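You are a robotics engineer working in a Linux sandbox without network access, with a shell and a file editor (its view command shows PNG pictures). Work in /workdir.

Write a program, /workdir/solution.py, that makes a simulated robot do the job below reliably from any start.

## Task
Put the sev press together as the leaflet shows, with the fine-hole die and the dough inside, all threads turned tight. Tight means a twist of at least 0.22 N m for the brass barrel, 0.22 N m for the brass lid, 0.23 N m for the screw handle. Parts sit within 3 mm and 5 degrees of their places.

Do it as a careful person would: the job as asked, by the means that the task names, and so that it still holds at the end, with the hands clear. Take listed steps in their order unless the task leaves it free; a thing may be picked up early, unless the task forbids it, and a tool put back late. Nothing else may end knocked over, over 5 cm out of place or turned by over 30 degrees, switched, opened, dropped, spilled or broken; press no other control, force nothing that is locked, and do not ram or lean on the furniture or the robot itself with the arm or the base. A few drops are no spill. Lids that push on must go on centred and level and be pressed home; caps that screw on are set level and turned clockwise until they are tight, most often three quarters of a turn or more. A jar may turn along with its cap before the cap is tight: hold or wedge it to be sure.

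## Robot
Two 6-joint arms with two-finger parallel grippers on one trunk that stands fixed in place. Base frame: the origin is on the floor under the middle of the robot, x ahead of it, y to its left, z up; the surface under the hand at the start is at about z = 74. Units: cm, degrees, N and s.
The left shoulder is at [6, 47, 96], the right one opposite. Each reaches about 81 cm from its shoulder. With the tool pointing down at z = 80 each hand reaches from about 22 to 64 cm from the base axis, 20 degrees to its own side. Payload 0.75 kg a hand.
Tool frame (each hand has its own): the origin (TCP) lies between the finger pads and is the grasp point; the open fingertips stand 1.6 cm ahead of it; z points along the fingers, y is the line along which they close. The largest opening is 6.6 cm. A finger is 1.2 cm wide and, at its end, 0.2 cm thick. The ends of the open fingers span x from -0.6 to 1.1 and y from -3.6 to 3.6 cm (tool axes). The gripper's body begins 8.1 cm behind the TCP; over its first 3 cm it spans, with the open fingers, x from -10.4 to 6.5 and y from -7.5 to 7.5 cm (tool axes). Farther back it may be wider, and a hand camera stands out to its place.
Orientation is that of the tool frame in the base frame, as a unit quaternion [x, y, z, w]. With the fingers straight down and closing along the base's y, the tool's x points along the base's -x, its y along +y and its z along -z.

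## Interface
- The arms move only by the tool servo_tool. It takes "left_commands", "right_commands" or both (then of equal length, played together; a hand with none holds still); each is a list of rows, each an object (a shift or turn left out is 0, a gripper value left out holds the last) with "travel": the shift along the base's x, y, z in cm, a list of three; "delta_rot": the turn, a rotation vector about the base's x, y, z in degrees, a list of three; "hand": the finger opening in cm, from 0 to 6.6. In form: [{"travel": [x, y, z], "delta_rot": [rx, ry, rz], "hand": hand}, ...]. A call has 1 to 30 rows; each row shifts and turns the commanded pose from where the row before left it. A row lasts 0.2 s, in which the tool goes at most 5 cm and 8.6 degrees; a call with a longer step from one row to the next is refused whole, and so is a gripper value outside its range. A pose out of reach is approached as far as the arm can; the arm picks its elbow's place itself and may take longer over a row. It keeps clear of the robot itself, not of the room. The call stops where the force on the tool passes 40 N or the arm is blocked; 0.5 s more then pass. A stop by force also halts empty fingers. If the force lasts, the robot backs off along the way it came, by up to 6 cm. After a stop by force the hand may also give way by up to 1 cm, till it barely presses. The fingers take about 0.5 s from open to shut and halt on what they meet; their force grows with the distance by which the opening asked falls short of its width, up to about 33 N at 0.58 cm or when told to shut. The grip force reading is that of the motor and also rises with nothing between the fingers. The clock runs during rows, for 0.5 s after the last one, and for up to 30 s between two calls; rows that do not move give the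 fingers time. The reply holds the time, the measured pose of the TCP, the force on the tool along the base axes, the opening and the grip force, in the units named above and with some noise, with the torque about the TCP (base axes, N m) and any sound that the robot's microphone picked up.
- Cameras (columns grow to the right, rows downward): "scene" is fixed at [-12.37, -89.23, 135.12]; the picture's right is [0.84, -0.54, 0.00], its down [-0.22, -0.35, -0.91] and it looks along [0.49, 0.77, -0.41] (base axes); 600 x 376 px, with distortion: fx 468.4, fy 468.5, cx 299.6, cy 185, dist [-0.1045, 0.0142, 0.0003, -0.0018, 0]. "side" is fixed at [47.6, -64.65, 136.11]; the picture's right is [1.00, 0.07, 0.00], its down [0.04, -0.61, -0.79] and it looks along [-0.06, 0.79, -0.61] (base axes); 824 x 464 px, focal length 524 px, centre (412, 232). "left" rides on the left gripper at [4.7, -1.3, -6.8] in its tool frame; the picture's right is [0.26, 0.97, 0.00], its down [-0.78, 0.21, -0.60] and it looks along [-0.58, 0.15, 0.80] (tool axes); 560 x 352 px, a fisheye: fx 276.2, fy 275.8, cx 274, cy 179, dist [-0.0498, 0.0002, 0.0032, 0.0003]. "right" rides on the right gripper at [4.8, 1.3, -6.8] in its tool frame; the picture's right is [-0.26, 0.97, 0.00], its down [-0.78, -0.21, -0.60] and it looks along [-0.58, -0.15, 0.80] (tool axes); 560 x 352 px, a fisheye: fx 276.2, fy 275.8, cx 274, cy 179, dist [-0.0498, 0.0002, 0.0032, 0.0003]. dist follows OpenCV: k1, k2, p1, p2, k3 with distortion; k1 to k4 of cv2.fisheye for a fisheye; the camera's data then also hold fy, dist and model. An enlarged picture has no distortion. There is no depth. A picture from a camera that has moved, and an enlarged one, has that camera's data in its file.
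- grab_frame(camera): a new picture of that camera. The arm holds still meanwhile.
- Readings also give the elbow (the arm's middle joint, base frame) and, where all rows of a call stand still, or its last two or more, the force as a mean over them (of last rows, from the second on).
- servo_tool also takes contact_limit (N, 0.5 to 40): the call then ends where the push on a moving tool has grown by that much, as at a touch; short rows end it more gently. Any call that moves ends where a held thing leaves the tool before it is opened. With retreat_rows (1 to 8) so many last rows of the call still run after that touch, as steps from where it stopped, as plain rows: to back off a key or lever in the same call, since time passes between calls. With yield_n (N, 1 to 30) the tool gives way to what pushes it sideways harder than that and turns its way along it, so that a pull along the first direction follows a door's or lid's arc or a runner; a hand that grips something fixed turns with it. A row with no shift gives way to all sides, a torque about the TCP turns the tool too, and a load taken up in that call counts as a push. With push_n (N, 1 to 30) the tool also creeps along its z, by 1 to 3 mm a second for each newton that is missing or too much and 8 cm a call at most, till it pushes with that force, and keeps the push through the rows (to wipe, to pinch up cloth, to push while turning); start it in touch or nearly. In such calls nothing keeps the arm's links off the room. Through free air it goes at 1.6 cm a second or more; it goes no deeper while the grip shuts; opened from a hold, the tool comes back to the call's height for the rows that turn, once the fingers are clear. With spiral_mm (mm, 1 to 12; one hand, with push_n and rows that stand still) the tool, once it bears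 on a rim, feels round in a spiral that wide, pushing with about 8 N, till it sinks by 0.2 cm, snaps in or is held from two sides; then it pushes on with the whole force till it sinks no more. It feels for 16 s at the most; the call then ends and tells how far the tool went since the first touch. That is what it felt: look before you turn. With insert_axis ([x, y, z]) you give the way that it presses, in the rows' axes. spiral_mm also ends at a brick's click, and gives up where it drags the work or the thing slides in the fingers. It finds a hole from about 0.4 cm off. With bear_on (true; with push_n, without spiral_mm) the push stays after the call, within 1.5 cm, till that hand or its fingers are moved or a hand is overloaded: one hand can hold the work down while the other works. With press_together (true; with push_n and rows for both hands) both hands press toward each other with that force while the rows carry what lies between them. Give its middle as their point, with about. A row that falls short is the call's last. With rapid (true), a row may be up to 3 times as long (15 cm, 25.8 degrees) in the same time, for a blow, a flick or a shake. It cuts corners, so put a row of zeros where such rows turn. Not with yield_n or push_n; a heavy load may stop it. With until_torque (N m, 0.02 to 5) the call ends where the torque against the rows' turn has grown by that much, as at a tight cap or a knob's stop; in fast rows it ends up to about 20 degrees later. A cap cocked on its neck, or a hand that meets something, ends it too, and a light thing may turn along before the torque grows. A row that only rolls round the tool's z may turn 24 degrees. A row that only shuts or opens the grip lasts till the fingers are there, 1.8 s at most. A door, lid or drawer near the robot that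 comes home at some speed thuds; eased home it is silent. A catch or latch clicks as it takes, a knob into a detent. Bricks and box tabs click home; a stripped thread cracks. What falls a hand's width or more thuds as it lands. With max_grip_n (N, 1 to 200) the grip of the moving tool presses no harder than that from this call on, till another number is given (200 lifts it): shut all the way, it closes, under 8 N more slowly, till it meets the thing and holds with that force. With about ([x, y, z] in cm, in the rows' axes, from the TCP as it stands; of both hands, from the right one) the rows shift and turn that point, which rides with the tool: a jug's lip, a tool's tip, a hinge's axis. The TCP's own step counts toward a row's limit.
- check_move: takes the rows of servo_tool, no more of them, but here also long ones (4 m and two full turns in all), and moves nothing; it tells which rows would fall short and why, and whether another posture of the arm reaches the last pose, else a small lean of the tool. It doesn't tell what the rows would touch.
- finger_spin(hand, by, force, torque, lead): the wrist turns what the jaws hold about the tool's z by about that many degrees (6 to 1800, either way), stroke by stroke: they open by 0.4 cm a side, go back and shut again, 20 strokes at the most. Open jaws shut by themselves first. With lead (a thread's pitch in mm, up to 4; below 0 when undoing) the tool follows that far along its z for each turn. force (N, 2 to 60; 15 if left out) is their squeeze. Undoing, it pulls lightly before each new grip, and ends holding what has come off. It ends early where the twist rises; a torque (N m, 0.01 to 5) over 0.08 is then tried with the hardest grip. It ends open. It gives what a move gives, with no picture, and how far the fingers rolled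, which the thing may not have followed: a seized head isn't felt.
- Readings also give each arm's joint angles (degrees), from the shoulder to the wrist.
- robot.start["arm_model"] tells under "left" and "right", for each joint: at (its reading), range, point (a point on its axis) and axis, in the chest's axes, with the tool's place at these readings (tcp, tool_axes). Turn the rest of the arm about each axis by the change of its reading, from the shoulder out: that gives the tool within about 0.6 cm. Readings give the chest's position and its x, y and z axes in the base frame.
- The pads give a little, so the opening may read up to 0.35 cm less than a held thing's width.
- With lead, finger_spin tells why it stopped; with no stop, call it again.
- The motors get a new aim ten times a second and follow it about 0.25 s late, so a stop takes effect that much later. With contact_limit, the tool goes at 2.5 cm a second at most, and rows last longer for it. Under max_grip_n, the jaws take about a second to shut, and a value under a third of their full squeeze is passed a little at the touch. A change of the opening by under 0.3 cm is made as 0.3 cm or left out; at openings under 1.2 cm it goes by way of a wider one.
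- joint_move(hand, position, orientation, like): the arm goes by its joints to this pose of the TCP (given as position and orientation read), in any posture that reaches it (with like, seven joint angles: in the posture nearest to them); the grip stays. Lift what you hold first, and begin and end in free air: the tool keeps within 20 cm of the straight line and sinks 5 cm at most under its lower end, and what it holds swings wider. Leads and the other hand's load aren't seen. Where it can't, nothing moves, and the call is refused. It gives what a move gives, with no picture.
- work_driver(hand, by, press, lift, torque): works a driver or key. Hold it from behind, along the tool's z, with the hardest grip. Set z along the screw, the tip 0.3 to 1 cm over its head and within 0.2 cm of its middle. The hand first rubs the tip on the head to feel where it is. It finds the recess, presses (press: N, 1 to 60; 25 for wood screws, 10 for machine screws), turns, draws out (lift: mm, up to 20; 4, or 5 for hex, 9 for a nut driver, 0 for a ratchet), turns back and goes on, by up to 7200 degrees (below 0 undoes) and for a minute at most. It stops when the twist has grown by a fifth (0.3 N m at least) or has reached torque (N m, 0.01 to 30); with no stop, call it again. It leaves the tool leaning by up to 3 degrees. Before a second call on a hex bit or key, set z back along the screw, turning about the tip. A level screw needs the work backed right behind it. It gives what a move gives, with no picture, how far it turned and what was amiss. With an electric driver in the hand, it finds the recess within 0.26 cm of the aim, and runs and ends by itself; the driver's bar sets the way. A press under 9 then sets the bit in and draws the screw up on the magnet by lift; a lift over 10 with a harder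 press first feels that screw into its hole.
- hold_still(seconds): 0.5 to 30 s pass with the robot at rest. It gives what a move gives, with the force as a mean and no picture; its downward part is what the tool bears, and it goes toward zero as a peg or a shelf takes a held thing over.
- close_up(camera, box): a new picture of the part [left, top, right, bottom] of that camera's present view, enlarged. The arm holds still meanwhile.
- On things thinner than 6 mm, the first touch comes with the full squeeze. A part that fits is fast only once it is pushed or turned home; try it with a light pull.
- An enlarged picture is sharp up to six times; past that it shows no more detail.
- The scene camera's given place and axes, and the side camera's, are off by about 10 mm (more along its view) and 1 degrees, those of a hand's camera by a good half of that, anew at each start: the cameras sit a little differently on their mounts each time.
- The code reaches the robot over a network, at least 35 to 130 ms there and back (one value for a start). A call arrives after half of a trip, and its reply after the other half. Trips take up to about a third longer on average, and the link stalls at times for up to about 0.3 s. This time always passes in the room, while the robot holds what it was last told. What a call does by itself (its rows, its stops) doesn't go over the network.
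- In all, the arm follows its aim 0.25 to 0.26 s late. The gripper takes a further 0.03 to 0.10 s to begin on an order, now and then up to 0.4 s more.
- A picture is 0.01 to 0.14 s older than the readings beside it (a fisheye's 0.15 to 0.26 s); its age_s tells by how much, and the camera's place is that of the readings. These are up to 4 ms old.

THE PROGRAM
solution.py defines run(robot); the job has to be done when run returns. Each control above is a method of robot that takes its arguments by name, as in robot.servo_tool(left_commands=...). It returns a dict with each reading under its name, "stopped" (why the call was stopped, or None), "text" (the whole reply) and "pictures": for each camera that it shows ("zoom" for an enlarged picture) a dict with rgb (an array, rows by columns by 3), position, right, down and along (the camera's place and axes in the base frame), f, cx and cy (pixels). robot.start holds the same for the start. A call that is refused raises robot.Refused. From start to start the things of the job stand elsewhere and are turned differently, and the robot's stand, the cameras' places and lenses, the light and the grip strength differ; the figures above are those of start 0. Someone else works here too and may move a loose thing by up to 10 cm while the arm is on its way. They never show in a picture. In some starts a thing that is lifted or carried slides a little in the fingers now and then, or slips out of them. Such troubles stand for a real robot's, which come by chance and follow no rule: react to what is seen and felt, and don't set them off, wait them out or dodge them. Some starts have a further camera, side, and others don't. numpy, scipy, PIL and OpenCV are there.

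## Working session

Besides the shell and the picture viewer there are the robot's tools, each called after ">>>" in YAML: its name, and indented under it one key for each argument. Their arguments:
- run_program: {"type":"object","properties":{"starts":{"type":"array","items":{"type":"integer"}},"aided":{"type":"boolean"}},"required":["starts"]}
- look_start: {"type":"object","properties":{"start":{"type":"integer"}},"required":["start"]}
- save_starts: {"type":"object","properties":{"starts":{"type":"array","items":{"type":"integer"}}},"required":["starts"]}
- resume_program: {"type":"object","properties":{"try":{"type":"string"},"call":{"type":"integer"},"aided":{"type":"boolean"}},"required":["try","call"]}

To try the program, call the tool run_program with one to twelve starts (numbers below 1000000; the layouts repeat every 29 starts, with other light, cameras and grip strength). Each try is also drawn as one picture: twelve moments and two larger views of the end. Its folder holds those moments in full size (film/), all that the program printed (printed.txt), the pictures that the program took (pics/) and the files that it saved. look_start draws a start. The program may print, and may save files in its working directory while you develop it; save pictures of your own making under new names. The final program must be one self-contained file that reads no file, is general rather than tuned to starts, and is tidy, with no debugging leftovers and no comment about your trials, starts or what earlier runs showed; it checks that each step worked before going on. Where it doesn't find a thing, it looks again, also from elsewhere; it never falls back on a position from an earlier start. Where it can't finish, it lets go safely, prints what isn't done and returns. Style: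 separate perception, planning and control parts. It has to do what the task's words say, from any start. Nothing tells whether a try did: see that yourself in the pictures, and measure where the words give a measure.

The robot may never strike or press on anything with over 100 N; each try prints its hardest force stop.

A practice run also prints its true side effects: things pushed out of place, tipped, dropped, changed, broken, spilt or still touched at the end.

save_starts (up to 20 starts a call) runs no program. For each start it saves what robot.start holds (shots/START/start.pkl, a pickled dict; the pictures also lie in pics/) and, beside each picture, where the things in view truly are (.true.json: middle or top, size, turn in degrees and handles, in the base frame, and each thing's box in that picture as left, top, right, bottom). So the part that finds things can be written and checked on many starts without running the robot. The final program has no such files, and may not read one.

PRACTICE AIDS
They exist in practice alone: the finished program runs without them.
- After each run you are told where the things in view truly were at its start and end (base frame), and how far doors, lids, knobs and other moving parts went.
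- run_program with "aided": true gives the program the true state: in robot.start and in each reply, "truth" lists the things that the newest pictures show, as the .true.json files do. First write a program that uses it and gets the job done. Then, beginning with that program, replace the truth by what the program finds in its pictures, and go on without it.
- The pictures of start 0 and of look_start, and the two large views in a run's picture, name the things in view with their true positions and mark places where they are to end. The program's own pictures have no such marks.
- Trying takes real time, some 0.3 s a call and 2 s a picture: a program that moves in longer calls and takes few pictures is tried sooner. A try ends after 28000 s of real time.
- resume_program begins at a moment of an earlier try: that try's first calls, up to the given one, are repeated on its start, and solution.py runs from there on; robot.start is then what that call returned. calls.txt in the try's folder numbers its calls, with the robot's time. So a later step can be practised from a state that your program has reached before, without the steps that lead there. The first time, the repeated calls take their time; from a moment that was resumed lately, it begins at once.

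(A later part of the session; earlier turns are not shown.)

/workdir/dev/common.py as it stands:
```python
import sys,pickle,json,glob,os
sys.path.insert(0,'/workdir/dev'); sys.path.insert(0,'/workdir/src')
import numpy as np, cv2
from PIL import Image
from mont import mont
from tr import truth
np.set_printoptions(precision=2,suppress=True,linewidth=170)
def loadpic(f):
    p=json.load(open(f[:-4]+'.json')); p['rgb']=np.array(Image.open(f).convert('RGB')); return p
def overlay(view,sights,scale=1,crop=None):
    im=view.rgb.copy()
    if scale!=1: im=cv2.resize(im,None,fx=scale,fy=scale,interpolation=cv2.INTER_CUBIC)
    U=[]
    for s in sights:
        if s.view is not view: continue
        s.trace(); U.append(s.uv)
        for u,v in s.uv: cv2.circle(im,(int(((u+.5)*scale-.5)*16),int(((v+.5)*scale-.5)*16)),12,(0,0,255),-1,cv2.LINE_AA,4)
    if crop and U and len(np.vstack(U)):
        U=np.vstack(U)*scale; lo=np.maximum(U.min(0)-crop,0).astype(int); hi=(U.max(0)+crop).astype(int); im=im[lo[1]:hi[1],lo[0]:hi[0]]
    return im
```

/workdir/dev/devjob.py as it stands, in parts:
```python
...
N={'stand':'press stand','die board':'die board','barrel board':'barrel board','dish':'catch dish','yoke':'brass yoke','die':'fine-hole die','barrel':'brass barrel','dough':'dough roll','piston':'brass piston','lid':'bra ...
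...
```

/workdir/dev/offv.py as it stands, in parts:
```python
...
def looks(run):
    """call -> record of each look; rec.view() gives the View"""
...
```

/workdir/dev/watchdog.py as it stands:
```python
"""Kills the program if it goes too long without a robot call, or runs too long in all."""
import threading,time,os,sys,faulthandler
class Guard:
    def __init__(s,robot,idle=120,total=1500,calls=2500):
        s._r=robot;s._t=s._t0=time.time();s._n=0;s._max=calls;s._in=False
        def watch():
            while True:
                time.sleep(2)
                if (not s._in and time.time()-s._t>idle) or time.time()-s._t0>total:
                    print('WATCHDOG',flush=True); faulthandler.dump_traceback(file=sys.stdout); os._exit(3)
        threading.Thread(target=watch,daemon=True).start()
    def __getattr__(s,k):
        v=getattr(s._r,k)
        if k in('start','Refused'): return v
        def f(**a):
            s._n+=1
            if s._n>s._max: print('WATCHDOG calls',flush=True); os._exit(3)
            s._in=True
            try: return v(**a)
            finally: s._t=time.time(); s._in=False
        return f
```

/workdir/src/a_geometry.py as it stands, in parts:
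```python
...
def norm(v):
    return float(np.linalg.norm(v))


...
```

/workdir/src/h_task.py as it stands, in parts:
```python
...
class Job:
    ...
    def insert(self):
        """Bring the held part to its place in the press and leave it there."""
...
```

```bash
cd /workdir && cat src/c_models.py && sed -n 1,140p src/f_plan.py
```

```text
from b_kinematics import *  # DEV

# ======================================================================================
# The things of the job. Each has its origin in the middle of its foot and z upward.
# ======================================================================================

TABLE = 74.0
PIN_X = 7.75
BAR_Z = 6.9
SOCKET = pose((0, -9.5, 0))


def _post(x):
    return Moved(Lathe([(0.88, 1.0), (0.88, 4.45), (0.37, 4.45), (0.37, 6.1), (0.2, 6.4), (0, 6.4)], [1], 'grey'), pose(x * X))


def _hole(x):
    return Moved(Lathe([(0.43, 1.0), (0.44, 1.0)], [0]), pose(x * X))


STAND = Shape(Block((-9.45, -6.2, 0.05), (9.45, 6.2, 0.95), 'red'),
              Lathe([(4.35, 1.0), (4.35, 1.4), (4.1, 1.4), (4.1, 1.0)], [1], 'grey'),
              _post(-PIN_X), _post(PIN_X))
DISH = Shape(Lathe([(0, 0), (4.0, 0), (4.0, 0.7), (5.52, 1.17), (5.9, 2.7), (5.7, 2.7), (5.35, 1.25), (4.05, 0.85),
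                    (3.9, 0.2), (0, 0.2)], [3, 4, 5, 7], 'grey'))
YOKE = Shape(Lathe([(2.0, 0), (3.6, 0), (3.6, 1.2), (2.72, 1.2), (2.72, 2.4), (2.53, 2.4), (2.53, 1.85), (2.0, 1.85),
                    (2.0, 0)], [0, 1, 2, 3, 4, 7]),
             Block((3.4, -1.07, 0), (8.95, 1.07, 1.0)), Block((-8.95, -1.07, 0), (-3.4, 1.07, 1.0)),
             _hole(-PIN_X), _hole(PIN_X))
DIE = Shape(Lathe([(0, 0), (2.48, 0), (2.48, 1.4), (2.3, 1.35), (2.3, 0.2), (0, 0.2)], [1, 2, 3]))
BARREL = Shape(Lathe([(2.9, 0), (3.17, 0), (3.17, 1.2), (2.74, 1.2), (2.74, 8.6), (2.56, 8.6), (2.56, 1.2), (2.85, 1.0),
                      (2.9, 0)], [0, 1, 2, 3, 4, 5]))
DOUGH = Shape(Lathe([(0, 0), (1.5, 0), (1.92, 0.18), (2.1, 0.6), (2.1, 5.0), (1.92, 5.42), (1.5, 5.6), (0, 5.6)], [],
                    'dough', range(1, 7)))
PISTON = Shape(Lathe([(0, 0), (2.48, 0), (2.48, 0.8), (0.69, 0.8), (0.69, 3.15), (0.5, 3.35), (0, 3.35)], [1, 2, 3, 5]))
LID = Shape(Lathe([(2.85, 0), (3.17, 0), (3.17, 1.35), (1.47, 1.35), (1.47, 4.0), (0.69, 4.0), (0.5, 3.8), (0.5, 1.0),
                   (2.85, 1.0), (2.85, 0)], [1, 2, 3, 4, 6]))
HANDLE = Shape(Lathe([(0, 0), (0.3, 0), (0.45, 0.2), (0.45, 6.0)], [1], 'grey'),
               Lathe([(0, 6.0), (1.2, 6.0), (1.2, 7.58), (1.0, 7.8), (0, 7.8)], [1, 2, 3]),
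               Moved(Lathe([(0, -5), (0.46, -5), (0.65, -4.77), (0.65, 4.77), (0.46, 5), (0, 5)], [1, 4], 'brown'),
                     pose(BAR_Z * Z, turn(90 * Y))))
DIE_BOARD = Shape(Block((-11, -15, 0), (11, 15, 1), 'wood'))
BARREL_BOARD = Shape(Block((-9.5, -13, 0), (9.5, 13, 1), 'wood'),
                     Moved(Lathe([(1.4, 1.0), (1.4, 4.2), (0.7, 4.2), (0.55, 4.0), (0.55, 1.0)], [1, 3], 'wood'), SOCKET))
LEAFLET = Shape(Block((-21, 0, 0), (21, 0.3, 30), 'grey'))
PLATFORM = Shape(Block((0, -70, TABLE), (16.5, 70, 86), 'grey'))   # the robot's own, with the room that it keeps

STANDING = np.eye(4)


def _lying(height, middle, slope=0.0):
    """A thing on its side, with its axis along x and the point `middle` of that axis at this height."""
    return pose(height * Z, turn((90 + slope) * Y) @ turn(90 * Z)) @ pose(-middle * Z)


class Kind:
    """A sort of thing: its shape, the height of its middle, whether it is round, and the ways in which it comes
    to rest. A rest is a pose over a point of the table and the angle after which it looks the same (0: any)."""

    def __init__(self, shape, middle, rests, is_round=True):
        self.shape, self.middle, self.rests, self.is_round = shape, middle * Z, rests, is_round


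KINDS = {
    'stand': Kind(STAND, 0.5, [(STANDING, 180)], False),
    'die board': Kind(DIE_BOARD, 0.5, [(STANDING, 180)], False),
    'barrel board': Kind(BARREL_BOARD, 0.5, [(STANDING, 360)], False),
    'leaflet': Kind(LEAFLET, 0, [(pose(0.35 * Z, turn(-30 * X)), 360)], False),
    'dish': Kind(DISH, 1.4, [(STANDING, 0)]),
    'yoke': Kind(YOKE, 1.0, [(STANDING, 180)], False),
    'die': Kind(DIE, 0.7, [(STANDING, 0)]),
    'barrel': Kind(BARREL, 4.3, [(STANDING, 0), (_lying(3.0, 4.3, 3.3), 360)]),
    'dough': Kind(DOUGH, 2.8, [(STANDING, 0), (_lying(2.1, 2.8), 180)]),
    'piston': Kind(PISTON, 1.0, [(STANDING, 0)]),
    'lid': Kind(LID, 1.5, [(STANDING, 0)]),
    'handle': Kind(HANDLE, 5.5, [(_lying(1.2, 5.5), 360), (_lying(1.05, 5.5, -7), 360)], False),
}
KINDS['star die'] = KINDS['die']


def finger_section(z):
    """A finger's span along the tool's x, and its thickness, at this z of the tool."""
    return [np.interp(z, (-7, -3.5, 0, 1.6), ends) for ends in ((-2.9, -2.6, -0.85, -0.4), (2.9, 2.7, 1.3, 0.9), (2.8, 2.5, 0.75, 0.25))]
from e_scene import *  # DEV

# ======================================================================================
# Planning: room for the hand, routes, places to look from and ways to hold a part.
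# ======================================================================================

OPEN = 6.6
DOWN = np.diag([-1.0, 1.0, -1.0])
FREE_SIGHT = unit([0.0, -0.25, 1.0])   # a ray of the hand camera that passes clear of the fingers


def _skin(low, high, step):
    """Points on the faces of a box."""
    axes = [np.linspace(a, b, int(abs(b - a) / step) + 2) for a, b in zip(low, high)]
    points = np.stack(np.meshgrid(*axes), -1).reshape(-1, 3)
    return points[((points == low) | (points == high)).any(1)]


HAND_BODY = np.vstack([_skin((-3.5, -7.5, -12), (3.2, 7.5, -8.1), 1.8), _skin((3.2, -2.8, -9), (6.5, 2.8, -6), 1.8),
                       _skin((-11.5, -2.8, -16), (-3.5, 2.8, -8.6), 2.2), _skin((-3, -3, -23), (3, 3, -12), 3.0)])


def hand_points(opening, shut_to=None):
    """Points on the hand, and the room that each should have. With shut_to, the fingers' whole sweep."""
    fingers = []
    for z in (1.6, 1.1, 0.5, -0.2, -1.0, -2.0, -3.5, -5.0, -6.5):
        left, right, thick = finger_section(z)
        inner = (opening if shut_to is None else shut_to) / 2
        for y in np.linspace(inner, opening / 2 + thick, 2 if shut_to is None else 3):
            fingers += [(x, side * y, z) for x in np.linspace(left, right, 3 if z > 0 else 5) for side in (-1, 1)]
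    points = np.vstack([fingers, HAND_BODY])
    return points, np.interp(points[:, 2], (-8, -2, 1.6), (1.0, 0.45, 0.2))


class Terrain:
    """The height of what stands on the table, and how much room points have over and beside it."""

    CELL, CORNER, CELLS = 0.25, np.array([0.0, -85.0]), (400, 680)
    ROOMS = (0.0, 0.25, 0.5, 1.0, 2.0, 3.0)

    def __init__(self, things):
        self.height = np.full(self.CELLS, TABLE, np.float32)
        for shape, place in [(PLATFORM, STANDING), *things]:
            corners = carry(place, shape.corners)
            low, high = self._cells(corners.min(0) - 0.3), self._cells(corners.max(0) + 0.3)
            span = np.s_[low[0]:high[0] + 1, low[1]:high[1] + 1]
            ground = np.mgrid[span].transpose(1, 2, 0) * self.CELL + self.CORNER
            self.height[span] = np.fmax(self.height[span], np.fmax.reduce(shape.heights(place, ground)))
        discs = [cv2.getStructuringElement(cv2.MORPH_ELLIPSE, (2 * round(room / self.CELL) + 1,) * 2) for room in self.ROOMS]
        self.grown = np.stack([cv2.dilate(self.height, disc) for disc in discs], -1)

    def _cells(self, points):
        return np.clip(np.round((points[..., :2] - self.CORNER) / self.CELL), 0, np.array(self.CELLS) - 1).astype(int)

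    def under(self, points):
        cells = self._cells(np.asarray(points))
        return self.height[cells[..., 0], cells[..., 1]]

    def room(self, points):
        cells = self._cells(points)
        return np.minimum(points[..., 2:].astype(np.float32) - self.grown[cells[..., 0], cells[..., 1]], self.ROOMS).max(-1)

    def spare(self, chain, q, points, needs):
        """The least room, beyond what it needs, of any point of the hand or the forearm in each posture."""
        tool, joints, _ = chain.links(q)
        world = points @ np.swapaxes(tool[..., :3, :3], -1, -2) + tool[..., None, :3, 3]
        forearm = joints[..., 2:3, :] + np.linspace(0, 1, 8)[:, None] * (joints[..., 3:4, :] - joints[..., 2:3, :])
        return np.minimum((self.room(world) - needs).min(-1), self.room(forearm - 3 * Z).min(-1) - 1)


def straight(chain, start, goal):
    """The joint angles along a straight move between two poses, or None if it leaves the arm's range."""
    shift, spin = goal[:3, 3] - start[:3, 3], turn_vector(goal @ inverse(start))
    shares = np.linspace(0, 1, int(max(norm(shift) / 0.7, norm(spin) / 3)) + 2)[1:]
    path = chain.solve(np.array([pose(start[:3, 3] + s * shift, turn(s * spin) @ start[:3, :3]) for s in shares]))
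    sound = chain.margin(path).min() > -6 and (len(path) < 2 or np.abs(np.diff(path, axis=0)).max() < 60)
    return path if sound else None


def route(chain, start, goal, terrain, points, needs):
    """A path of joint angles that keeps well clear of the terrain, as low as it can; else the one with the most room;
    None if none is clear."""
    def raised(q, by):
        tool = chain.forward(q)
        wrist = chain.links(q - by * np.eye(6)[1])[1][3]
        lifted = chain.solve(pose(wrist + chain.hand * tool[:3, 2], tool[:3, :3]))
        return lifted if chain.margin(lifted) > -4 and np.abs(lifted - q).max() < 70 else q - by * np.eye(6)[1]

    ends = terrain.spare(chain, np.array([start, goal]), points, needs)
    best, least = None, np.inf
    for first, last in sorted(itertools.product((0, 4, 8, 14, 22, 32), repeat=2), key=sum):
        marks = [start, raised(start, first), raised(goal, last), goal]
        path = np.vstack([np.linspace(a, b, int(np.abs(b - a).max() / 1.5) + 2)[1:] for a, b in zip(marks, marks[1:])])
        spare = terrain.spare(chain, path, points, needs)
        away = np.array([np.abs(path - end).max(1) for end in (start, goal)])
        wanted, needed = (np.minimum((away * gain + ends[:, None] - 0.3).min(0), most) for gain, most in ((0.12, 1.2), (0.02, 0.3)))
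        lack = np.maximum(wanted - spare, 0).sum()
        if lack == 0:
            return path
        if lack < least - 0.3 and (spare >= needed).all():
            best, least = path, lack
    return best


def viewpoints(calibration, target, distance, terrain, points, needs):
    """Postures in which the hand camera sees the target from above, with the camera's poses."""
    chain = calibration.chain
    back = inverse(calibration.mount)
    tools = []
    for lean, around in [(0, 0)] + [(lean, a) for lean in (15, 30, 45, 58) for a in range(0, 360, 30)]:
        ray = turn(lean * heading(around)) @ -Z
        axes = turn(swing(FREE_SIGHT, ray))
        tools += [pose(target - distance * ray, turn(roll * ray) @ axes) @ back for roll in range(0, 360, 30)]
    q = chain.solve(np.array(tools))
    q = q[chain.margin(q) > 8]
    q = q[terrain.spare(chain, q, points, needs) > 1.5]
    return q, chain.forward(q) @ calibration.mount


class Hold:
    """A way to hold a part: the tool's pose in the part's frame. The pads meet at `point`, `bite` behind their
    tips and `aside` off their middle; they close along the y of `axes`, and the tool leans by `tilt` about that
    line, camera up."""

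    def __init__(self, point, width, tilt, bite, axes=np.eye(3), aside=0.0, dislike=0.0):
        self.pinch = np.array([0.25 + aside, 0, 1.6 - bite])
        self.tool = pose(point, axes @ turn(tilt * Y) @ DOWN) @ pose(-self.pinch)
        self.width, self.tilt, self.opening = width, tilt, min(OPEN, width + 2.2)
        self.dislike = dislike + (abs(tilt) / 45) ** 1.5 * (1 if tilt > 0 else 2.5)


def _shallow(floor, width, tilt, yaw=0, dislike=0.0):
    """A hold on a low rim, near the fingers' lowest corner, which comes down to the height `floor`."""
    aside = -0.3 * float(np.clip(tilt / 24, -1, 1))
    height = floor + 0.35 * math.cos(math.radians(tilt)) + (0.65 - abs(aside)) * abs(math.sin(math.radians(tilt)))
    return Hold(height * Z, width, tilt, 0.35, turn(yaw * Z), aside, dislike)


def _handle_holds():
    """Holds on the lying handle, leaning along the rod that they pinch: on its screw, or on an arm of its bar."""
```

```bash
cd /workdir; cat dev/sl.py; ls runs/038_start7 | head -30; grep -h FOUND runs/038*/log.txt
```

```text
"""compact log view: sl.py run part"""
import sys,re
run,part=sys.argv[1:3]; on=False; line=''
for l in open(f'/workdir/runs/{run}/log.txt'):
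    l=l.rstrip(); w=l.split()
    if w[0]=='CK': on=w[1]==part or part=='all'; on and print('\n'+l,end=''); continue
    if not on: continue
    g=lambda k:(re.search(k+r'=(\[[^\]]*\]|\([^)]*\)|\S+)',l) or [0,''])[1]
    e=re.search(r'err \[([^\]]*)\] truetilt (\d+)',l); sq=lambda s:re.sub(r'\s+',' ',s).strip()
    t=re.search(r' tilt ([\d.]+)',l)
    E=f' e[{sq(e[1])}] t{float(t[1]):.0f}/{e[2]}' if e else ''
    if w[0]=='TEXT':
        if 'out of reach' in l: print(' !reach',end='')
        elif 'torque' not in l: print(' !'+l[10:70],end='')
    elif w[1]=='stroke': print(f"\n{w[0]} S {g('side')[0]}{g('tilt')} {g('arc')}+{g('lead')}:",end='')
    elif w[1]=='screwed': print(f" ({g('score')} dz{e[1].split()[2] if e else ''})",end='')
    elif w[1]=='slip': print(f" slip{float(g('slip')):.0f}({g('score')})",end='')
    elif w[1]=='twist': print(f" {float(g('went')):.0f}{'*'*(g('stop')=='True')}",end='')
    elif w[1]=='gripped': print(f" g{g('opening')}",end='')
    elif w[1] in('at','lined'): pass
    elif w[1] in('lowered','wiggled','put'): print(f" {w[1][:3]}{g('height')}",end='')
    elif w[1] in('check','held','press'): print(f" {w[0] if w[1]!='press' else ''}{w[1][0]}{g('score')}{E if w[1]!='held' or 'inh' in sys.argv else ''}",end='')
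    elif w[1]=='inspect': print(f"\n{w[0]} insp {g('score')} off{sq(g('off'))} lean{g('lean')}{E}",end='')
    else: print('\n'+l[:110],end='')
print()
calls.txt
ck_barrel.pkl
ck_die.pkl
ck_dish.pkl
ck_dough.pkl
ck_handle.pkl
ck_lid.pkl
ck_piston.pkl
ck_yoke.pkl
dump0248.pkl
film
film.png
log.txt
looks.pkl
ov0049_check_dish.jpg
ov0055_check_dish.jpg
ov0083_check_dish.jpg
ov0085_check_dish.jpg
ov0097_press_dish.jpg
ov0102_press_dish.jpg
ov0105_press_dish.jpg
ov0122_check_yoke.jpg
ov0124_check_yoke.jpg
ov0138_press_yoke.jpg
ov0141_press_yoke.jpg
ov0144_press_yoke.jpg
ov0160_check_die.jpg
ov0168_check_die.jpg
ov0178_press_die.jpg
ov0185_press_die.jpg
FOUND dis:0.52/0.1/0 yok:0.63/0.1/0 die:0.57/0.2/0 bar:0.57/0.1/-2 dou:0.77/0.2/0 pis:0.70/0.1/0 lid:0.53/0.1/0 han:0.45/0.1/-0
FOUND dis:0.51/85.3/19 yok:0.61/0.4/0 die:0.60/0.3/1 bar:0.60/0.3/0 dou:0.73/0.2/0 pis:0.64/0.2/0 lid:0.65/0.4/0 han:0.47/0.4/0
FOUND dis:0.59/0.1/0 yok:0.65/0.2/0 die:0.54/0.8/-17 bar:0.60/0.1/1 dou:0.79/0.1/0 pis:0.70/0.1/0 lid:0.47/0.1/0 han:0.46/0.4/-5
FOUND dis:0.58/0.1/0 yok:0.62/0.2/-1 die:0.66/0.1/0 barrel:MISSING dou:0.79/0.2/0 pis:0.66/0.0/0 lid:0.68/0.1/0 han:0.59/0.1/-1
FOUND dis:0.47/0.0/0 yok:0.57/0.2/2 die:0.60/0.1/0 bar:0.60/0.2/0 dou:0.77/0.2/0 pis:0.70/0.1/0 lid:0.66/0.2/0 han:0.57/0.1/0
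FOUND dis:0.54/0.3/0 yok:0.60/0.2/0 die:0.57/0.2/0 bar:0.54/0.1/-0 dou:0.70/0.2/0 pis:0.66/0.1/0 lid:0.68/0.1/0 han:0.39/0.4/-2
```

```bash
cd /workdir && sed -n 140,320p src/f_plan.py
```

```text
    """Holds on the lying handle, leaning along the rod that they pinch: on its screw, or on an arm of its bar."""
    holds = []
    for lean, sense in itertools.product((-36, -24, -12, 0, 12, 24, 36), (1, -1)):
        aside, bite = -0.3 * float(np.clip(lean / 24, -1, 1)), 0.5 - abs(lean) / 240
        holds.append(Hold((4.0 - abs(lean) / 60) * Z, 0.9, 90 * sense + lean, bite, turn(90 * Z), aside))
        holds += [Hold((x, 0, BAR_Z), 1.3, lean, bite + 0.15, turn(-90 * X) @ turn((90 - 90 * sense) * Z), aside, np.inf) for x in (-3.2, 3.2)]
    return holds


def _spins(step, flip_at=None):
    spins = [upright((0, 0, 0), spin) for spin in range(0, 360, step)]
    return np.array(spins + [pose(2 * flip_at * Z, turn(180 * X)) @ spin for spin in spins if flip_at])


class Thread:
    """A part's thread: its turns and pitch, the torque to tighten it with, how many turns more are tried if it
    doesn't bind, and the holds by which it is turned."""

    def __init__(self, turns, pitch, torque, spare, height, width, bite):
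        self.turns, self.pitch, self.torque, self.spare = turns, pitch, torque, spare
        self.holds = [Hold(height * Z, width, tilt, bite) for tilt in range(0, -80, -12)]


class Part:
    """How a part is handled. seat: the height over the stand's foot at which it comes to rest. Over that: release,
    where the fingers may leave it; entry, where it meets the press; over, where it may move freely sideways.
    spins: turns that leave it the same. firm: whether it can be rubbed along a rim without swinging in the grip.
    pinned: whether it goes on the stand's pins."""

    def __init__(self, seat, release, entry, over, holds, spins=_spins(15), force=200, thread=None, firm=True, pinned=False):
        self.seat, self.release, self.entry, self.over = seat, release, entry, over
        self.holds, self.spins, self.force, self.thread = holds, spins, force, thread
        self.firm, self.pinned = firm, pinned

    def height(self, turns):
        """Its height in the press after so many turns down its thread."""
        return self.seat - min(turns, self.thread.turns) * self.thread.pitch


LEANS = (-30, -15, 0, 12, 24, 36, 48)
STEEP = (-90, -75, -60, -45, 60, 75, 90, 105)
PARTS = {
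    'dish': Part(1.2, 0.0, 0.4, 7.2, [Hold((0, 5.62, 2.0), 0.2, tilt, 0.55, turn(-14 * X) @ turn(flip * Z))
                                      for tilt in (-24, -12, 0, 12, 24) for flip in (0, 180)]),
    'yoke': Part(4.42, 0.0, 1.95, 3.75, [_shallow(1.35, 5.44, tilt, yaw, abs(yaw - 90) / 75) for tilt in LEANS
                                         for yaw in range(0, 180, 15)], _spins(180), pinned=True),
    'die': Part(6.3, 0.2, 0.55, 2.35, [_shallow(0.5, 4.96, tilt) for tilt in LEANS]),
    'barrel': Part(6.1, 0.0, 0.75, 3.4, [Hold(5.4 * Z, 5.48, tilt, 0.9) for tilt in LEANS + STEEP],
                   thread=Thread(3, 0.15, 0.32, 1.0, 7.0, 5.48, 0.9)),
    'dough': Part(6.5, 5.2, 7.75, 9.55, [Hold(height * Z, 4.2, tilt, 0.7, dislike=dislike) for tilt in LEANS + STEEP
                                         for height, dislike in ((4.3, 0), (3.5, 0.6))], _spins(15, 2.8), force=4),
    'piston': Part(12.1, 0.9, 2.15, 3.95, [Hold(2.6 * Z, 1.38, tilt, 0.6) for tilt in (*LEANS, 60)]),
    'lid': Part(13.68, 0.0, 0.6, 3.6, [Hold(3.0 * Z, 2.94, tilt, 0.8) for tilt in (*LEANS, 60)],
                thread=Thread(3, 0.15, 0.25, 0.6, 2.9, 2.94, 0.8)),
    'handle': Part(16.45, 0.0, 0.75, 2.55, _handle_holds(), _spins(180), thread=Thread(4, 0.2, 0.35, 2.5, BAR_Z, 2.4, 0.7), firm=False),
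}


def strain(chain, tools, hold, terrain, back=5.0, lift=4.0):
    """How awkward each of these tool poses is to come to, to work at and to leave; inf where it can't be done."""
    shape, tools = tools.shape[:-2], tools.reshape(-1, 4, 4)
    result = np.full(len(tools), np.inf)
    poses = np.stack([tools, tools, tools])
    poses[1, :, :3, 3] -= back * tools[:, :3, 2]
    poses[2, :, 2, 3] += lift
    q = chain.solve(poses)
    margin = chain.margin(q).min(0)
    able = np.flatnonzero((margin > 0) & (tools[:, 2, 2] < 0.1) & (np.abs(q - q[0]).max((0, 2)) < 45))
    points, needs = hand_points(hold.opening, hold.width)
    for batch in np.array_split(able, len(able) // 400 + 1):
        spare = terrain.spare(chain, q[:2, batch], points, needs).min(0)
        cost = np.exp(-margin[batch] / 8) * 2 + np.exp(-np.maximum(spare, 0) / 0.25) + np.abs(q[0, batch, 3]) / 120
        result[batch] = np.where(spare >= 0, cost, np.inf)
    return result.reshape(shape)


def best_holds(chain, part, places, terrain, lift=4.0):
    """Each row of places holds poses of a part that are as good as each other. For each row and each hold:
    the least strain, and the tool's pose for it."""
    tools = places[:, :, None] @ np.array([hold.tool for hold in part.holds])
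    cost = strain(chain, tools, part.holds[0], terrain, lift=lift)
    best = cost.argmin(1)[:, None]
    return np.take_along_axis(cost, best, 1)[:, 0], np.take_along_axis(tools, best[..., None, None], 1)[:, 0]


def seats(part):
    """The poses, in the stand's frame, in which a part may come to rest in the press."""
    return pose(part.seat * Z) @ (_spins(15) if part.thread else part.spins)


def free_spots(scene, name, terrain, rests=None):
    """Poses in which the part can be left on level ground among the boards: in its own rests, or in these."""
    kind, centre = KINDS[name], scene.place('stand')[:3, 3]
    spots = []
    for rest, period in rests or kind.rests:
        for yaw in range(0, max(period, 1), 45):
            place = upright((0, 0, 0), yaw) @ rest
            outline = carry(place, kind.shape.skin)[:, :2]
            outline = np.vstack([outline / 2, outline + 1.5 * unit(outline)])
            for offset in itertools.product(np.arange(-14, 11, 3), np.arange(-45, 46, 3)):
                point = centre[:2] + offset
                ground = terrain.under(outline + point)
                apart = all(norm(point - other) > 5 for _, other in spots[-12:])
                if np.ptp(ground) < 0.3 and ground.max() < TABLE + 1.3 and apart and scene.on_table(outline + point):
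                    spots.append((shifted(place, (*point, np.median(ground))), point))
    return np.array([place for place, _ in spots]).reshape(-1, 4, 4)


class Move:
    """One trip of a part in one hand: to the press, or to a spot from which it can be taken in a better way."""

    def __init__(self, side, hold, tool, spot=None):
        self.side, self.hold, self.tool, self.spot = side, hold, tool, spot


HOP = 3.0   # the strain that putting a part down and taking it again is worth


def plan_move(chains, scene, name, shunned=()):
    """The next move on a part's easiest way to the press, or None. Holds that are shunned cost more."""
    part, sides, stand = PARTS[name], list(chains), scene.place('stand')
    terrain = Terrain(scene.shapes([name]))

    def reach(places, lift=4.0):
        return zip(*(best_holds(chains[side], part, places, terrain, lift) for side in sides))

    picks, tools = reach((scene.place(name) @ part.spins)[None])
    picks = np.array(picks)[:, 0] + [[1.5 * shunned.count((side, hold)) for hold in part.holds] for side in sides]
    finals = np.array(next(reach((shifted(stand, (part.release + 0.15) * Z) @ seats(part))[None], part.over - part.release)))[:, 0]
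    finals += [hold.dislike for hold in part.holds]
    total, spots = (picks + finals)[:, None], []
    if total.min() > finals.min() + HOP + 2:
        spots = free_spots(scene, name, terrain)
    if len(spots):
        via = np.array(next(reach(spots[:, None] @ part.spins)))
        onward = (via + finals[:, None]).min((0, 2))
        onward = np.minimum(onward, (via + (via + onward[:, None]).min(1, keepdims=True)).min((0, 2)) + HOP)
        way = sum(np.linalg.norm((spots - end)[:, :2, 3], axis=1) for end in (scene.place(name), stand))
        total = np.concatenate([total, picks[:, None] + via + (onward + way / 60)[:, None] + HOP], 1)
    if np.isinf(total.min()):
        return None
    side, spot, hold = np.unravel_index(total.argmin(), total.shape)
    move = Move(sides[side], part.holds[hold], tools[side][0, hold], spots[spot - 1] if spot else None)
    move.cost = total.min()  # DEV
    return move


ARC_STEP = 10
BACK_OFF = 3.5   # how far the hand draws back between two strokes


def plan_stroke(chains, scene, name, last_side, slipping):
    """The move that grips a screwed part so that it can be turned farthest clockwise, and that arc; or None.
    Where the pads are slipping on the handle's hub, the stroke has to bring them up against its bar."""
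    holds, terrain = PARTS[name].thread.holds, Terrain(scene.shapes([name]))
    tools = (scene.place(name) @ _spins(ARC_STEP))[:, None] @ np.array([hold.tool for hold in holds])
    lead = -wrap(np.arange(0, 360, ARC_STEP), 180)[:, None] * (name == 'handle')
    tilts = np.abs([hold.tilt for hold in holds])
    allowed = np.abs(lead - 5) <= np.interp(tilts, (24, 72), (25, 5))
    best, top = None, -np.inf
    for side, chain in chains.items():
        cost, q = strain(chain, tools, holds[0], terrain, BACK_OFF, 0.5), chain.solve(tools)
        passable = np.isfinite(cost + np.roll(cost, 1, 0)) & (np.abs(q - np.roll(q, 1, 0)).max(-1) < 3 * ARC_STEP)
        going = np.cumprod([np.roll(passable, step, 0) for step in range(30)], axis=0)
        gains = going * [np.roll(1 - 0.3 * np.minimum(cost, 3), step, 0) for step in range(30)]
        arcs = ARC_STEP * going.sum(0)
        worth = gains.sum(0) / 4 - tilts / 50 - np.abs(lead) / 40 - np.minimum(cost, 3) / 2 - 1.5 * (side != last_side)
        worth -= slipping * np.maximum(60 - arcs - lead, 0)
        worth[~allowed | (arcs < 2 * ARC_STEP)] = -np.inf
        yaw, hold = np.unravel_index(worth.argmax(), worth.shape)
        if worth[yaw, hold] > top:
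            top, best = worth[yaw, hold], (Move(side, holds[hold], tools[yaw, hold]), arcs[yaw, hold])
            best[0].lead = lead[yaw, 0]  # DEV
    return best
```

```bash
cd /workdir && cat dev/offv.py dev/devkit.py && cat > dev/endtruth.py <<'E'
"""true end offsets from the stand for finished runs: endtruth.py 038"""
import sys,glob
sys.path.insert(0,'/workdir/dev')
from offv import *
for d in sorted(glob.glob(f'/workdir/runs/{sys.argv[1]}_*')):
    run=d.split('/')[-1]
    try: L=looks(run)
    except Exception as e: print(run,e); continue
    T=L[max(L)].T; S=np.array(T['press stand']['centre'])
    print(run,' '.join(f"{n[:3]}:{norm((np.array(T[N[n]]['centre'])-S)[:2]):.2f}/{T[N[n]]['centre'][2]:.2f}/{T[N[n]]['tilt']}" for n in PARTS if N[n] in T))
E
timeout 300 python dev/endtruth.py 037; timeout 300 python dev/endtruth.py 038
```

```text
from common import *
from devjob import *
def ck(run,tag):
    return pickle.load(open(f'/workdir/runs/{run}/ck_{tag}.pkl','rb'))[0]
def view(job,f,opening=6.6):
    h=f[:-4].split('_')[-1]; p=loadpic(f); c=job.arms[h].calibration; q=c.chain.solve(camera_pose(p)@inverse(c.mount))
    v=View(p,c,q,opening); v.side=h; v.file=f; return v
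def views(job,run,opening={}):
    fs=sorted(glob.glob(f'/workdir/runs/{run}/pics/*.png'),key=lambda f:int(os.path.basename(f).split('_')[0]))
    return [view(job,f,opening.get(f[:-4].split('_')[-1],6.6)) for f in fs if f[:-4].split('_')[-1] in job.arms]
def at(job,run,call,opening=6.6):
    """the view taken in this call"""
    L=[l.split() for l in open(f'/workdir/runs/{run}/calls.txt')]
    k=sum(1 for l in L if l and l[0].isdigit() and int(l[0])<=call and 'grab_frame' in l)
    fs=sorted(glob.glob(f'/workdir/runs/{run}/pics/*.png'),key=lambda f:int(os.path.basename(f).split('_')[0]))
    fs=[f for f in fs if int(os.path.basename(f).split('_')[0])>0]
    return view(job,fs[k-1],opening)
COL=np.array([(0,0,0),(90,160,140),(200,200,200),(200,150,90),(255,255,150),(255,180,0),(255,0,0),(120,50,0)],np.uint8)

def looks(run):
    """call -> record of each look; rec.view() gives the View"""
    job=ck(run,[os.path.basename(f)[3:-4] for f in glob.glob(f'/workdir/runs/{run}/ck_*.pkl')][0]); R=[]
    with open(f'/workdir/runs/{run}/looks.pkl','rb') as F:
        for _ in range(5000):
            try: R.append(pickle.load(F))
            except EOFError: break
    fs=sorted(glob.glob(f'/workdir/runs/{run}/pics/*.png'),key=lambda f:int(os.path.basename(f).split('_')[0]))
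    fs=[f for f in fs if int(os.path.basename(f).split('_')[0])>0][-len(R):]
    class Rec:
        def view(s): return View(loadpic(s.file),job.arms[s.side].calibration,s.reading,s.opening)
    out={}
    for r,f in zip(R,fs):
        x=Rec(); x.__dict__.update(r); x.file=f; x.job=job; out[r['call']]=x
    return out
import sys,pickle,time
sys.path.insert(0,'/workdir/src'); sys.path.insert(0,'/workdir/dev')
from watchdog import Guard
import numpy as np
np.set_printoptions(precision=2,suppress=True,linewidth=170)
class Spy(Guard):
    """Guard + prints odd reply text + keeps the truth."""
    def __init__(s,robot,**k):
        Guard.__init__(s,robot,**k); s.T={}; s._note(robot.start); s.now=0; s.log=open('log.txt','w')
    def _note(s,r):
        for t in r.get('truth',[]) or []: s.T[t['name']]=t
        s.now=r.get('time',getattr(s,'__dict__').get('now',0))
    def __getattr__(s,k):
        f=Guard.__getattr__(s,k)
        if k in('start','Refused'): return f
        def g(**a):
            r=f(**a); s._note(r)
            if k not in('grab_frame','close_up'):
                ls=[l for l in r['text'].split('\n') if l and not l.startswith(('time','left_','right_','chest')) and 'joints allow' not in l]
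                if ls: print('   TEXT',s._n,ls,file=s.log,flush=True)
            return r
        return g
037_start0 dis:0.14/76.50/0 yok:0.10/79.60/0 die:0.10/81.00/0 bar:0.10/83.90/0 dou:0.10/83.30/0 pis:0.14/87.80/0 lid:0.10/89.20/0 han:0.10/93.60/0
037_start14 dis:0.10/76.50/0 yok:0.00/79.60/0 die:0.10/81.00/0 bar:0.00/83.90/0 dou:0.22/83.30/180 pis:0.10/87.80/0 lid:0.00/89.20/0 han:0.00/93.60/0
037_start2 dis:0.14/76.50/0 yok:0.00/79.60/0 die:0.00/81.00/0 bar:0.00/83.90/0 dou:0.20/83.30/0 pis:0.00/87.80/0 lid:0.00/89.20/0 han:0.00/93.60/0
037_start25 dis:0.14/76.50/0 yok:0.10/79.60/0 die:0.10/81.00/0 bar:0.10/83.90/0 dou:0.28/83.30/0 pis:0.00/87.80/0 lid:0.10/89.20/0 han:0.10/93.60/0
037_start8 dis:0.10/76.60/1 yok:2.62/79.30/3 die:2.53/78.50/91 bar:5.00/80.80/57 dou:18.92/76.80/0 pis:20.65/76.70/0 lid:30.09/77.00/0 han:36.94/75.50/95
037_start9 dis:0.10/76.50/0 yok:0.10/79.60/0 die:0.10/81.00/0 bar:0.10/83.90/0 dou:0.10/83.30/0 pis:0.14/87.80/0 lid:0.10/89.20/0 han:0.10/93.60/0
038_start1 dis:0.10/76.50/0 yok:0.00/79.60/0 die:0.00/81.00/0 bar:0.00/83.90/0 dou:0.20/83.30/0 pis:0.10/87.80/0 lid:0.00/89.20/0 han:0.00/93.60/0
038_start11 dis:0.10/76.50/0 yok:0.00/79.60/0 die:0.10/81.00/0 bar:0.00/83.90/0 dou:0.22/83.30/0 pis:0.00/87.80/0 lid:0.00/89.20/0 han:0.00/93.60/0
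038_start12 dis:0.14/76.50/0 yok:0.10/79.60/0 die:0.14/81.00/0 bar:0.10/83.90/0 dou:0.30/83.30/0 pis:0.14/87.80/0 lid:0.10/89.20/0 han:0.10/93.60/0
038_start3 list index out of range
038_start7 dis:0.14/76.50/0 yok:0.10/79.60/0 die:0.10/81.00/0 bar:0.10/83.90/0 dou:0.41/83.30/0 pis:0.14/87.80/0 lid:0.10/89.20/0 han:0.10/93.60/0
038_start8 dis:0.14/76.50/0 yok:0.00/79.60/0 die:0.00/81.00/0 bar:0.00/83.90/0 dou:0.20/83.30/0 pis:0.14/87.80/0 lid:0.00/89.20/0 han:0.00/93.60/0
```

```bash
cd /workdir && cat > dev/t3.py <<'E'
import sys,glob
sys.path.insert(0,'/workdir/dev')
from offv import *
for d in sorted(glob.glob(f'/workdir/runs/03[78]_*')):
    run=d.split('/')[-1]
    try: L=looks(run)
    except Exception as e: continue
    cs=[c for c in L if L[c].grasp and L[c].grasp[0]=='dough']
    if not cs: continue
    c0=cs[-1]; c1=min(c for c in L if c>c0); out=run
    for c in (c0,c1,max(L)):
        T=L[c].T; S=np.array(T['press stand']['centre']); t=T['dough roll']
        out+=f" | {(np.array(t['centre'])-S)[:2]} z{t['centre'][2]} t{t['tilt']}"
    print(out, 'hold tilt',L[c0].grasp[2].tilt)
print(T['dough roll'])
E
timeout 300 python dev/t3.py; for r in 038_start7 038_start12 037_start25; do grep -A12 "CK dough" runs/$r/log.txt | cut -c1-170| tail -8;  grep -A16 "CK dough" runs/$r/log.txt | cut -c1-170| tail -4; done
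```

```text
037_start0 | [-0.1  0.2] z91.7 t1 | [ 0.  -0.2] z83.3 t0 | [ 0.  -0.1] z83.3 t0 hold tilt 48
037_start14 | [ 0.1 -0.1] z91.8 t179 | [ 0.1 -0.2] z83.3 t180 | [-0.1 -0.2] z83.3 t180 hold tilt 48
037_start2 | [ 0.  -0.2] z91.9 t1 | [ 0.  -0.2] z83.3 t0 | [ 0.  -0.2] z83.3 t0 hold tilt 12
037_start25 | [ 0.5 -0.3] z92.3 t2 | [0.2 0. ] z83.3 t0 | [ 0.2 -0.2] z83.3 t0 hold tilt 12
037_start9 | [0.2 0. ] z91.9 t1 | [0.  0.2] z83.3 t0 | [0.  0.1] z83.3 t0 hold tilt 12
038_start1 | [-0.1  0.2] z91.8 t3 | [-0.2  0. ] z83.3 t0 | [-0.2  0. ] z83.3 t0 hold tilt 24
038_start11 | [0.1 0. ] z91.6 t0 | [-0.1 -0.2] z83.3 t0 | [-0.1 -0.2] z83.3 t0 hold tilt 0
038_start12 | [ 0.2 -0.1] z92.4 t0 | [0.  0.2] z83.3 t0 | [0.  0.3] z83.3 t0 hold tilt 24
038_start7 | [ 0.1 -0.1] z91.9 t1 | [-0.1  0.3] z83.3 t0 | [-0.1  0.4] z83.3 t0 hold tilt 24
038_start8 | [-0.1  0.2] z91.6 t0 | [0.2 0. ] z83.3 t0 | [0.2 0. ] z83.3 t0 hold tilt 0
{'name': 'dough roll', 'centre': [47.5, 12.3, 83.3], 'size': [4.2, 4.2, 5.6], 'yaw': -114.0, 'tilt': 0, 'foot_top_z': [80.5, 86.1]}
327 gripped opening=3.81 width=4.20
329 held score=0.66 dough at [ -0.99 -39.5    5.43] tilt 1.3 | err [-0.29 -0.2  -0.27] truetilt 0 inhand [-0.19 -0.13  0.08] [ 3.05  0.55 -4.  ]
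334 held score=0.65 dough at [-0.09  0.11 18.86] tilt 0.7 | err [-0.09  0.21 -0.34] truetilt 1 inhand [-0.15 -0.16  0.03] [ 3.31  1.19 -3.51]
334 press score=0.57 dough at [-0.07  0.12 18.85] tilt 0.7 | err [-0.07  0.22 -0.35] truetilt 1
340 held score=0.71 dough at [ 0.04 -0.06 17.94] tilt 0.5 | err [-0.16  0.14 -0.46] truetilt 1 inhand [-0.18 -0.12  0.08] [ 3.35  0.37 -4.24]
340 press score=0.59 dough at [ 0.01 -0.11 17.91] tilt 0.5 | err [-0.19  0.09 -0.49] truetilt 1
344 held score=0.71 dough at [-0.02  0.06 17.82] tilt 0.9 | err [-0.12  0.16 -0.08] truetilt 1 inhand [-0.06 -0.16 -0.24] [ 3.08  1.15 -3.84]
344 press score=0.58 dough at [-0.    0.17 17.84] tilt 0.9 | err [-0.1   0.27 -0.06] truetilt 1
351 lined up  dough at [-0.19  0.05 17.49] tilt 0.8
352 lowered height=4.91 dough at [ 0.19 -0.16 14.21] tilt 0.2
357 inspect score=(49, 41, 49) off=[0. 0. 0.] lean=0.00 dough at [-0.01  0.01  9.3 ] tilt 0.1 | err [ 0.09 -0.29 -0.  ] truetilt 0
CK piston call 357 t 614.7
353 gripped opening=3.92 width=4.20
355 held score=0.43 dough at [-17.27 -14.65   5.14] tilt 0.8 | err [-0.07 -0.05 -0.36] truetilt 0 inhand [0.   0.1  0.46] [-1.08 -1.22  2.17]
360 held score=0.44 dough at [ 0.05  0.04 18.95] tilt 0.8 | err [-0.15 -0.16 -0.45] truetilt 0 inhand [-0.02  0.09  0.5 ] [-1.2  -1.12  1.86]
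360 press score=0.65 dough at [-0.06  0.09 18.92] tilt 0.8 | err [-0.26 -0.11 -0.48] truetilt 0
369 held score=0.47 dough at [ 0.3  -0.08 17.76] tilt 1.0 | err [-0.1  -0.08 -0.74] truetilt 1 inhand [-0.05  0.14  0.91] [-2.28 -0.55  3.95]
369 press score=0.67 dough at [ 0.25  0.07 17.84] tilt 1.0 | err [-0.15  0.07 -0.66] truetilt 1
378 held score=0.45 dough at [ 0.1   0.01 17.59] tilt 0.8 | err [-0.1   0.11 -0.81] truetilt 0 inhand [-0.05  0.14  1.02] [-2.27 -1.39  3.97]
378 press score=0.68 dough at [ 0.27 -0.12 17.58] tilt 0.8 | err [ 0.07 -0.02 -0.82] truetilt 0
383 lined up  dough at [ 0.04 -0.   17.5 ] tilt 1.2
384 lowered height=5.09 dough at [-0.28  0.17 14.39] tilt 0.3
389 inspect score=(49, 43, 49) off=[0. 0. 0.] lean=0.00 dough at [-0.01 -0.    9.3 ] tilt 0.1 | err [-0.01 -0.2  -0.  ] truetilt 0
CK piston call 389 t 642.4
289 gripped opening=3.82 width=4.20
291 held score=0.62 dough at [-14.61   0.83   5.12] tilt 0.9 | err [-0.11 -0.07 -0.18] truetilt 0 inhand [-0.15  0.15  0.  ] [-1.67  1.04  6.08]
296 held score=0.72 dough at [ 0.01  0.02 18.73] tilt 1.5 | err [-0.19  0.02 -0.47] truetilt 1 inhand [-0.27  0.2   0.17] [-0.68  2.27  5.03]
296 press score=0.56 dough at [-0.19  0.2  18.68] tilt 1.5 | err [-0.39  0.2  -0.52] truetilt 1
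305 held score=0.71 dough at [ 0.09  0.02 17.94] tilt 0.7 | err [-0.41  0.22 -0.46] truetilt 2 inhand [-0.3   0.23  0.18] [-0.12  2.63  4.53]
305 press score=0.55 dough at [ 0.22 -0.08 18.05] tilt 0.7 | err [-0.28  0.12 -0.35] truetilt 2
314 held score=0.70 dough at [ 0.18 -0.13 17.92] tilt 0.8 | err [-0.32  0.17 -0.38] truetilt 2 inhand [-0.32  0.24  0.2 ] [-0.    3.05  4.41]
314 press score=0.57 dough at [ 0.04 -0.01 17.91] tilt 0.8 | err [-0.46  0.29 -0.39] truetilt 2
321 lined up miss=0.10 dough at [ 0.02  0.1  17.56] tilt 0.4
322 lowered height=5.17 dough at [-0.16 -0.08 14.47] tilt 0.7
327 inspect score=(49, 44, 49) off=[0. 0. 0.] lean=0.00 dough at [-0.02 -0.    9.3 ] tilt 0.1 | err [-0.22 -0.   -0.  ] truetilt 0
CK piston call 327 t 575.9
```

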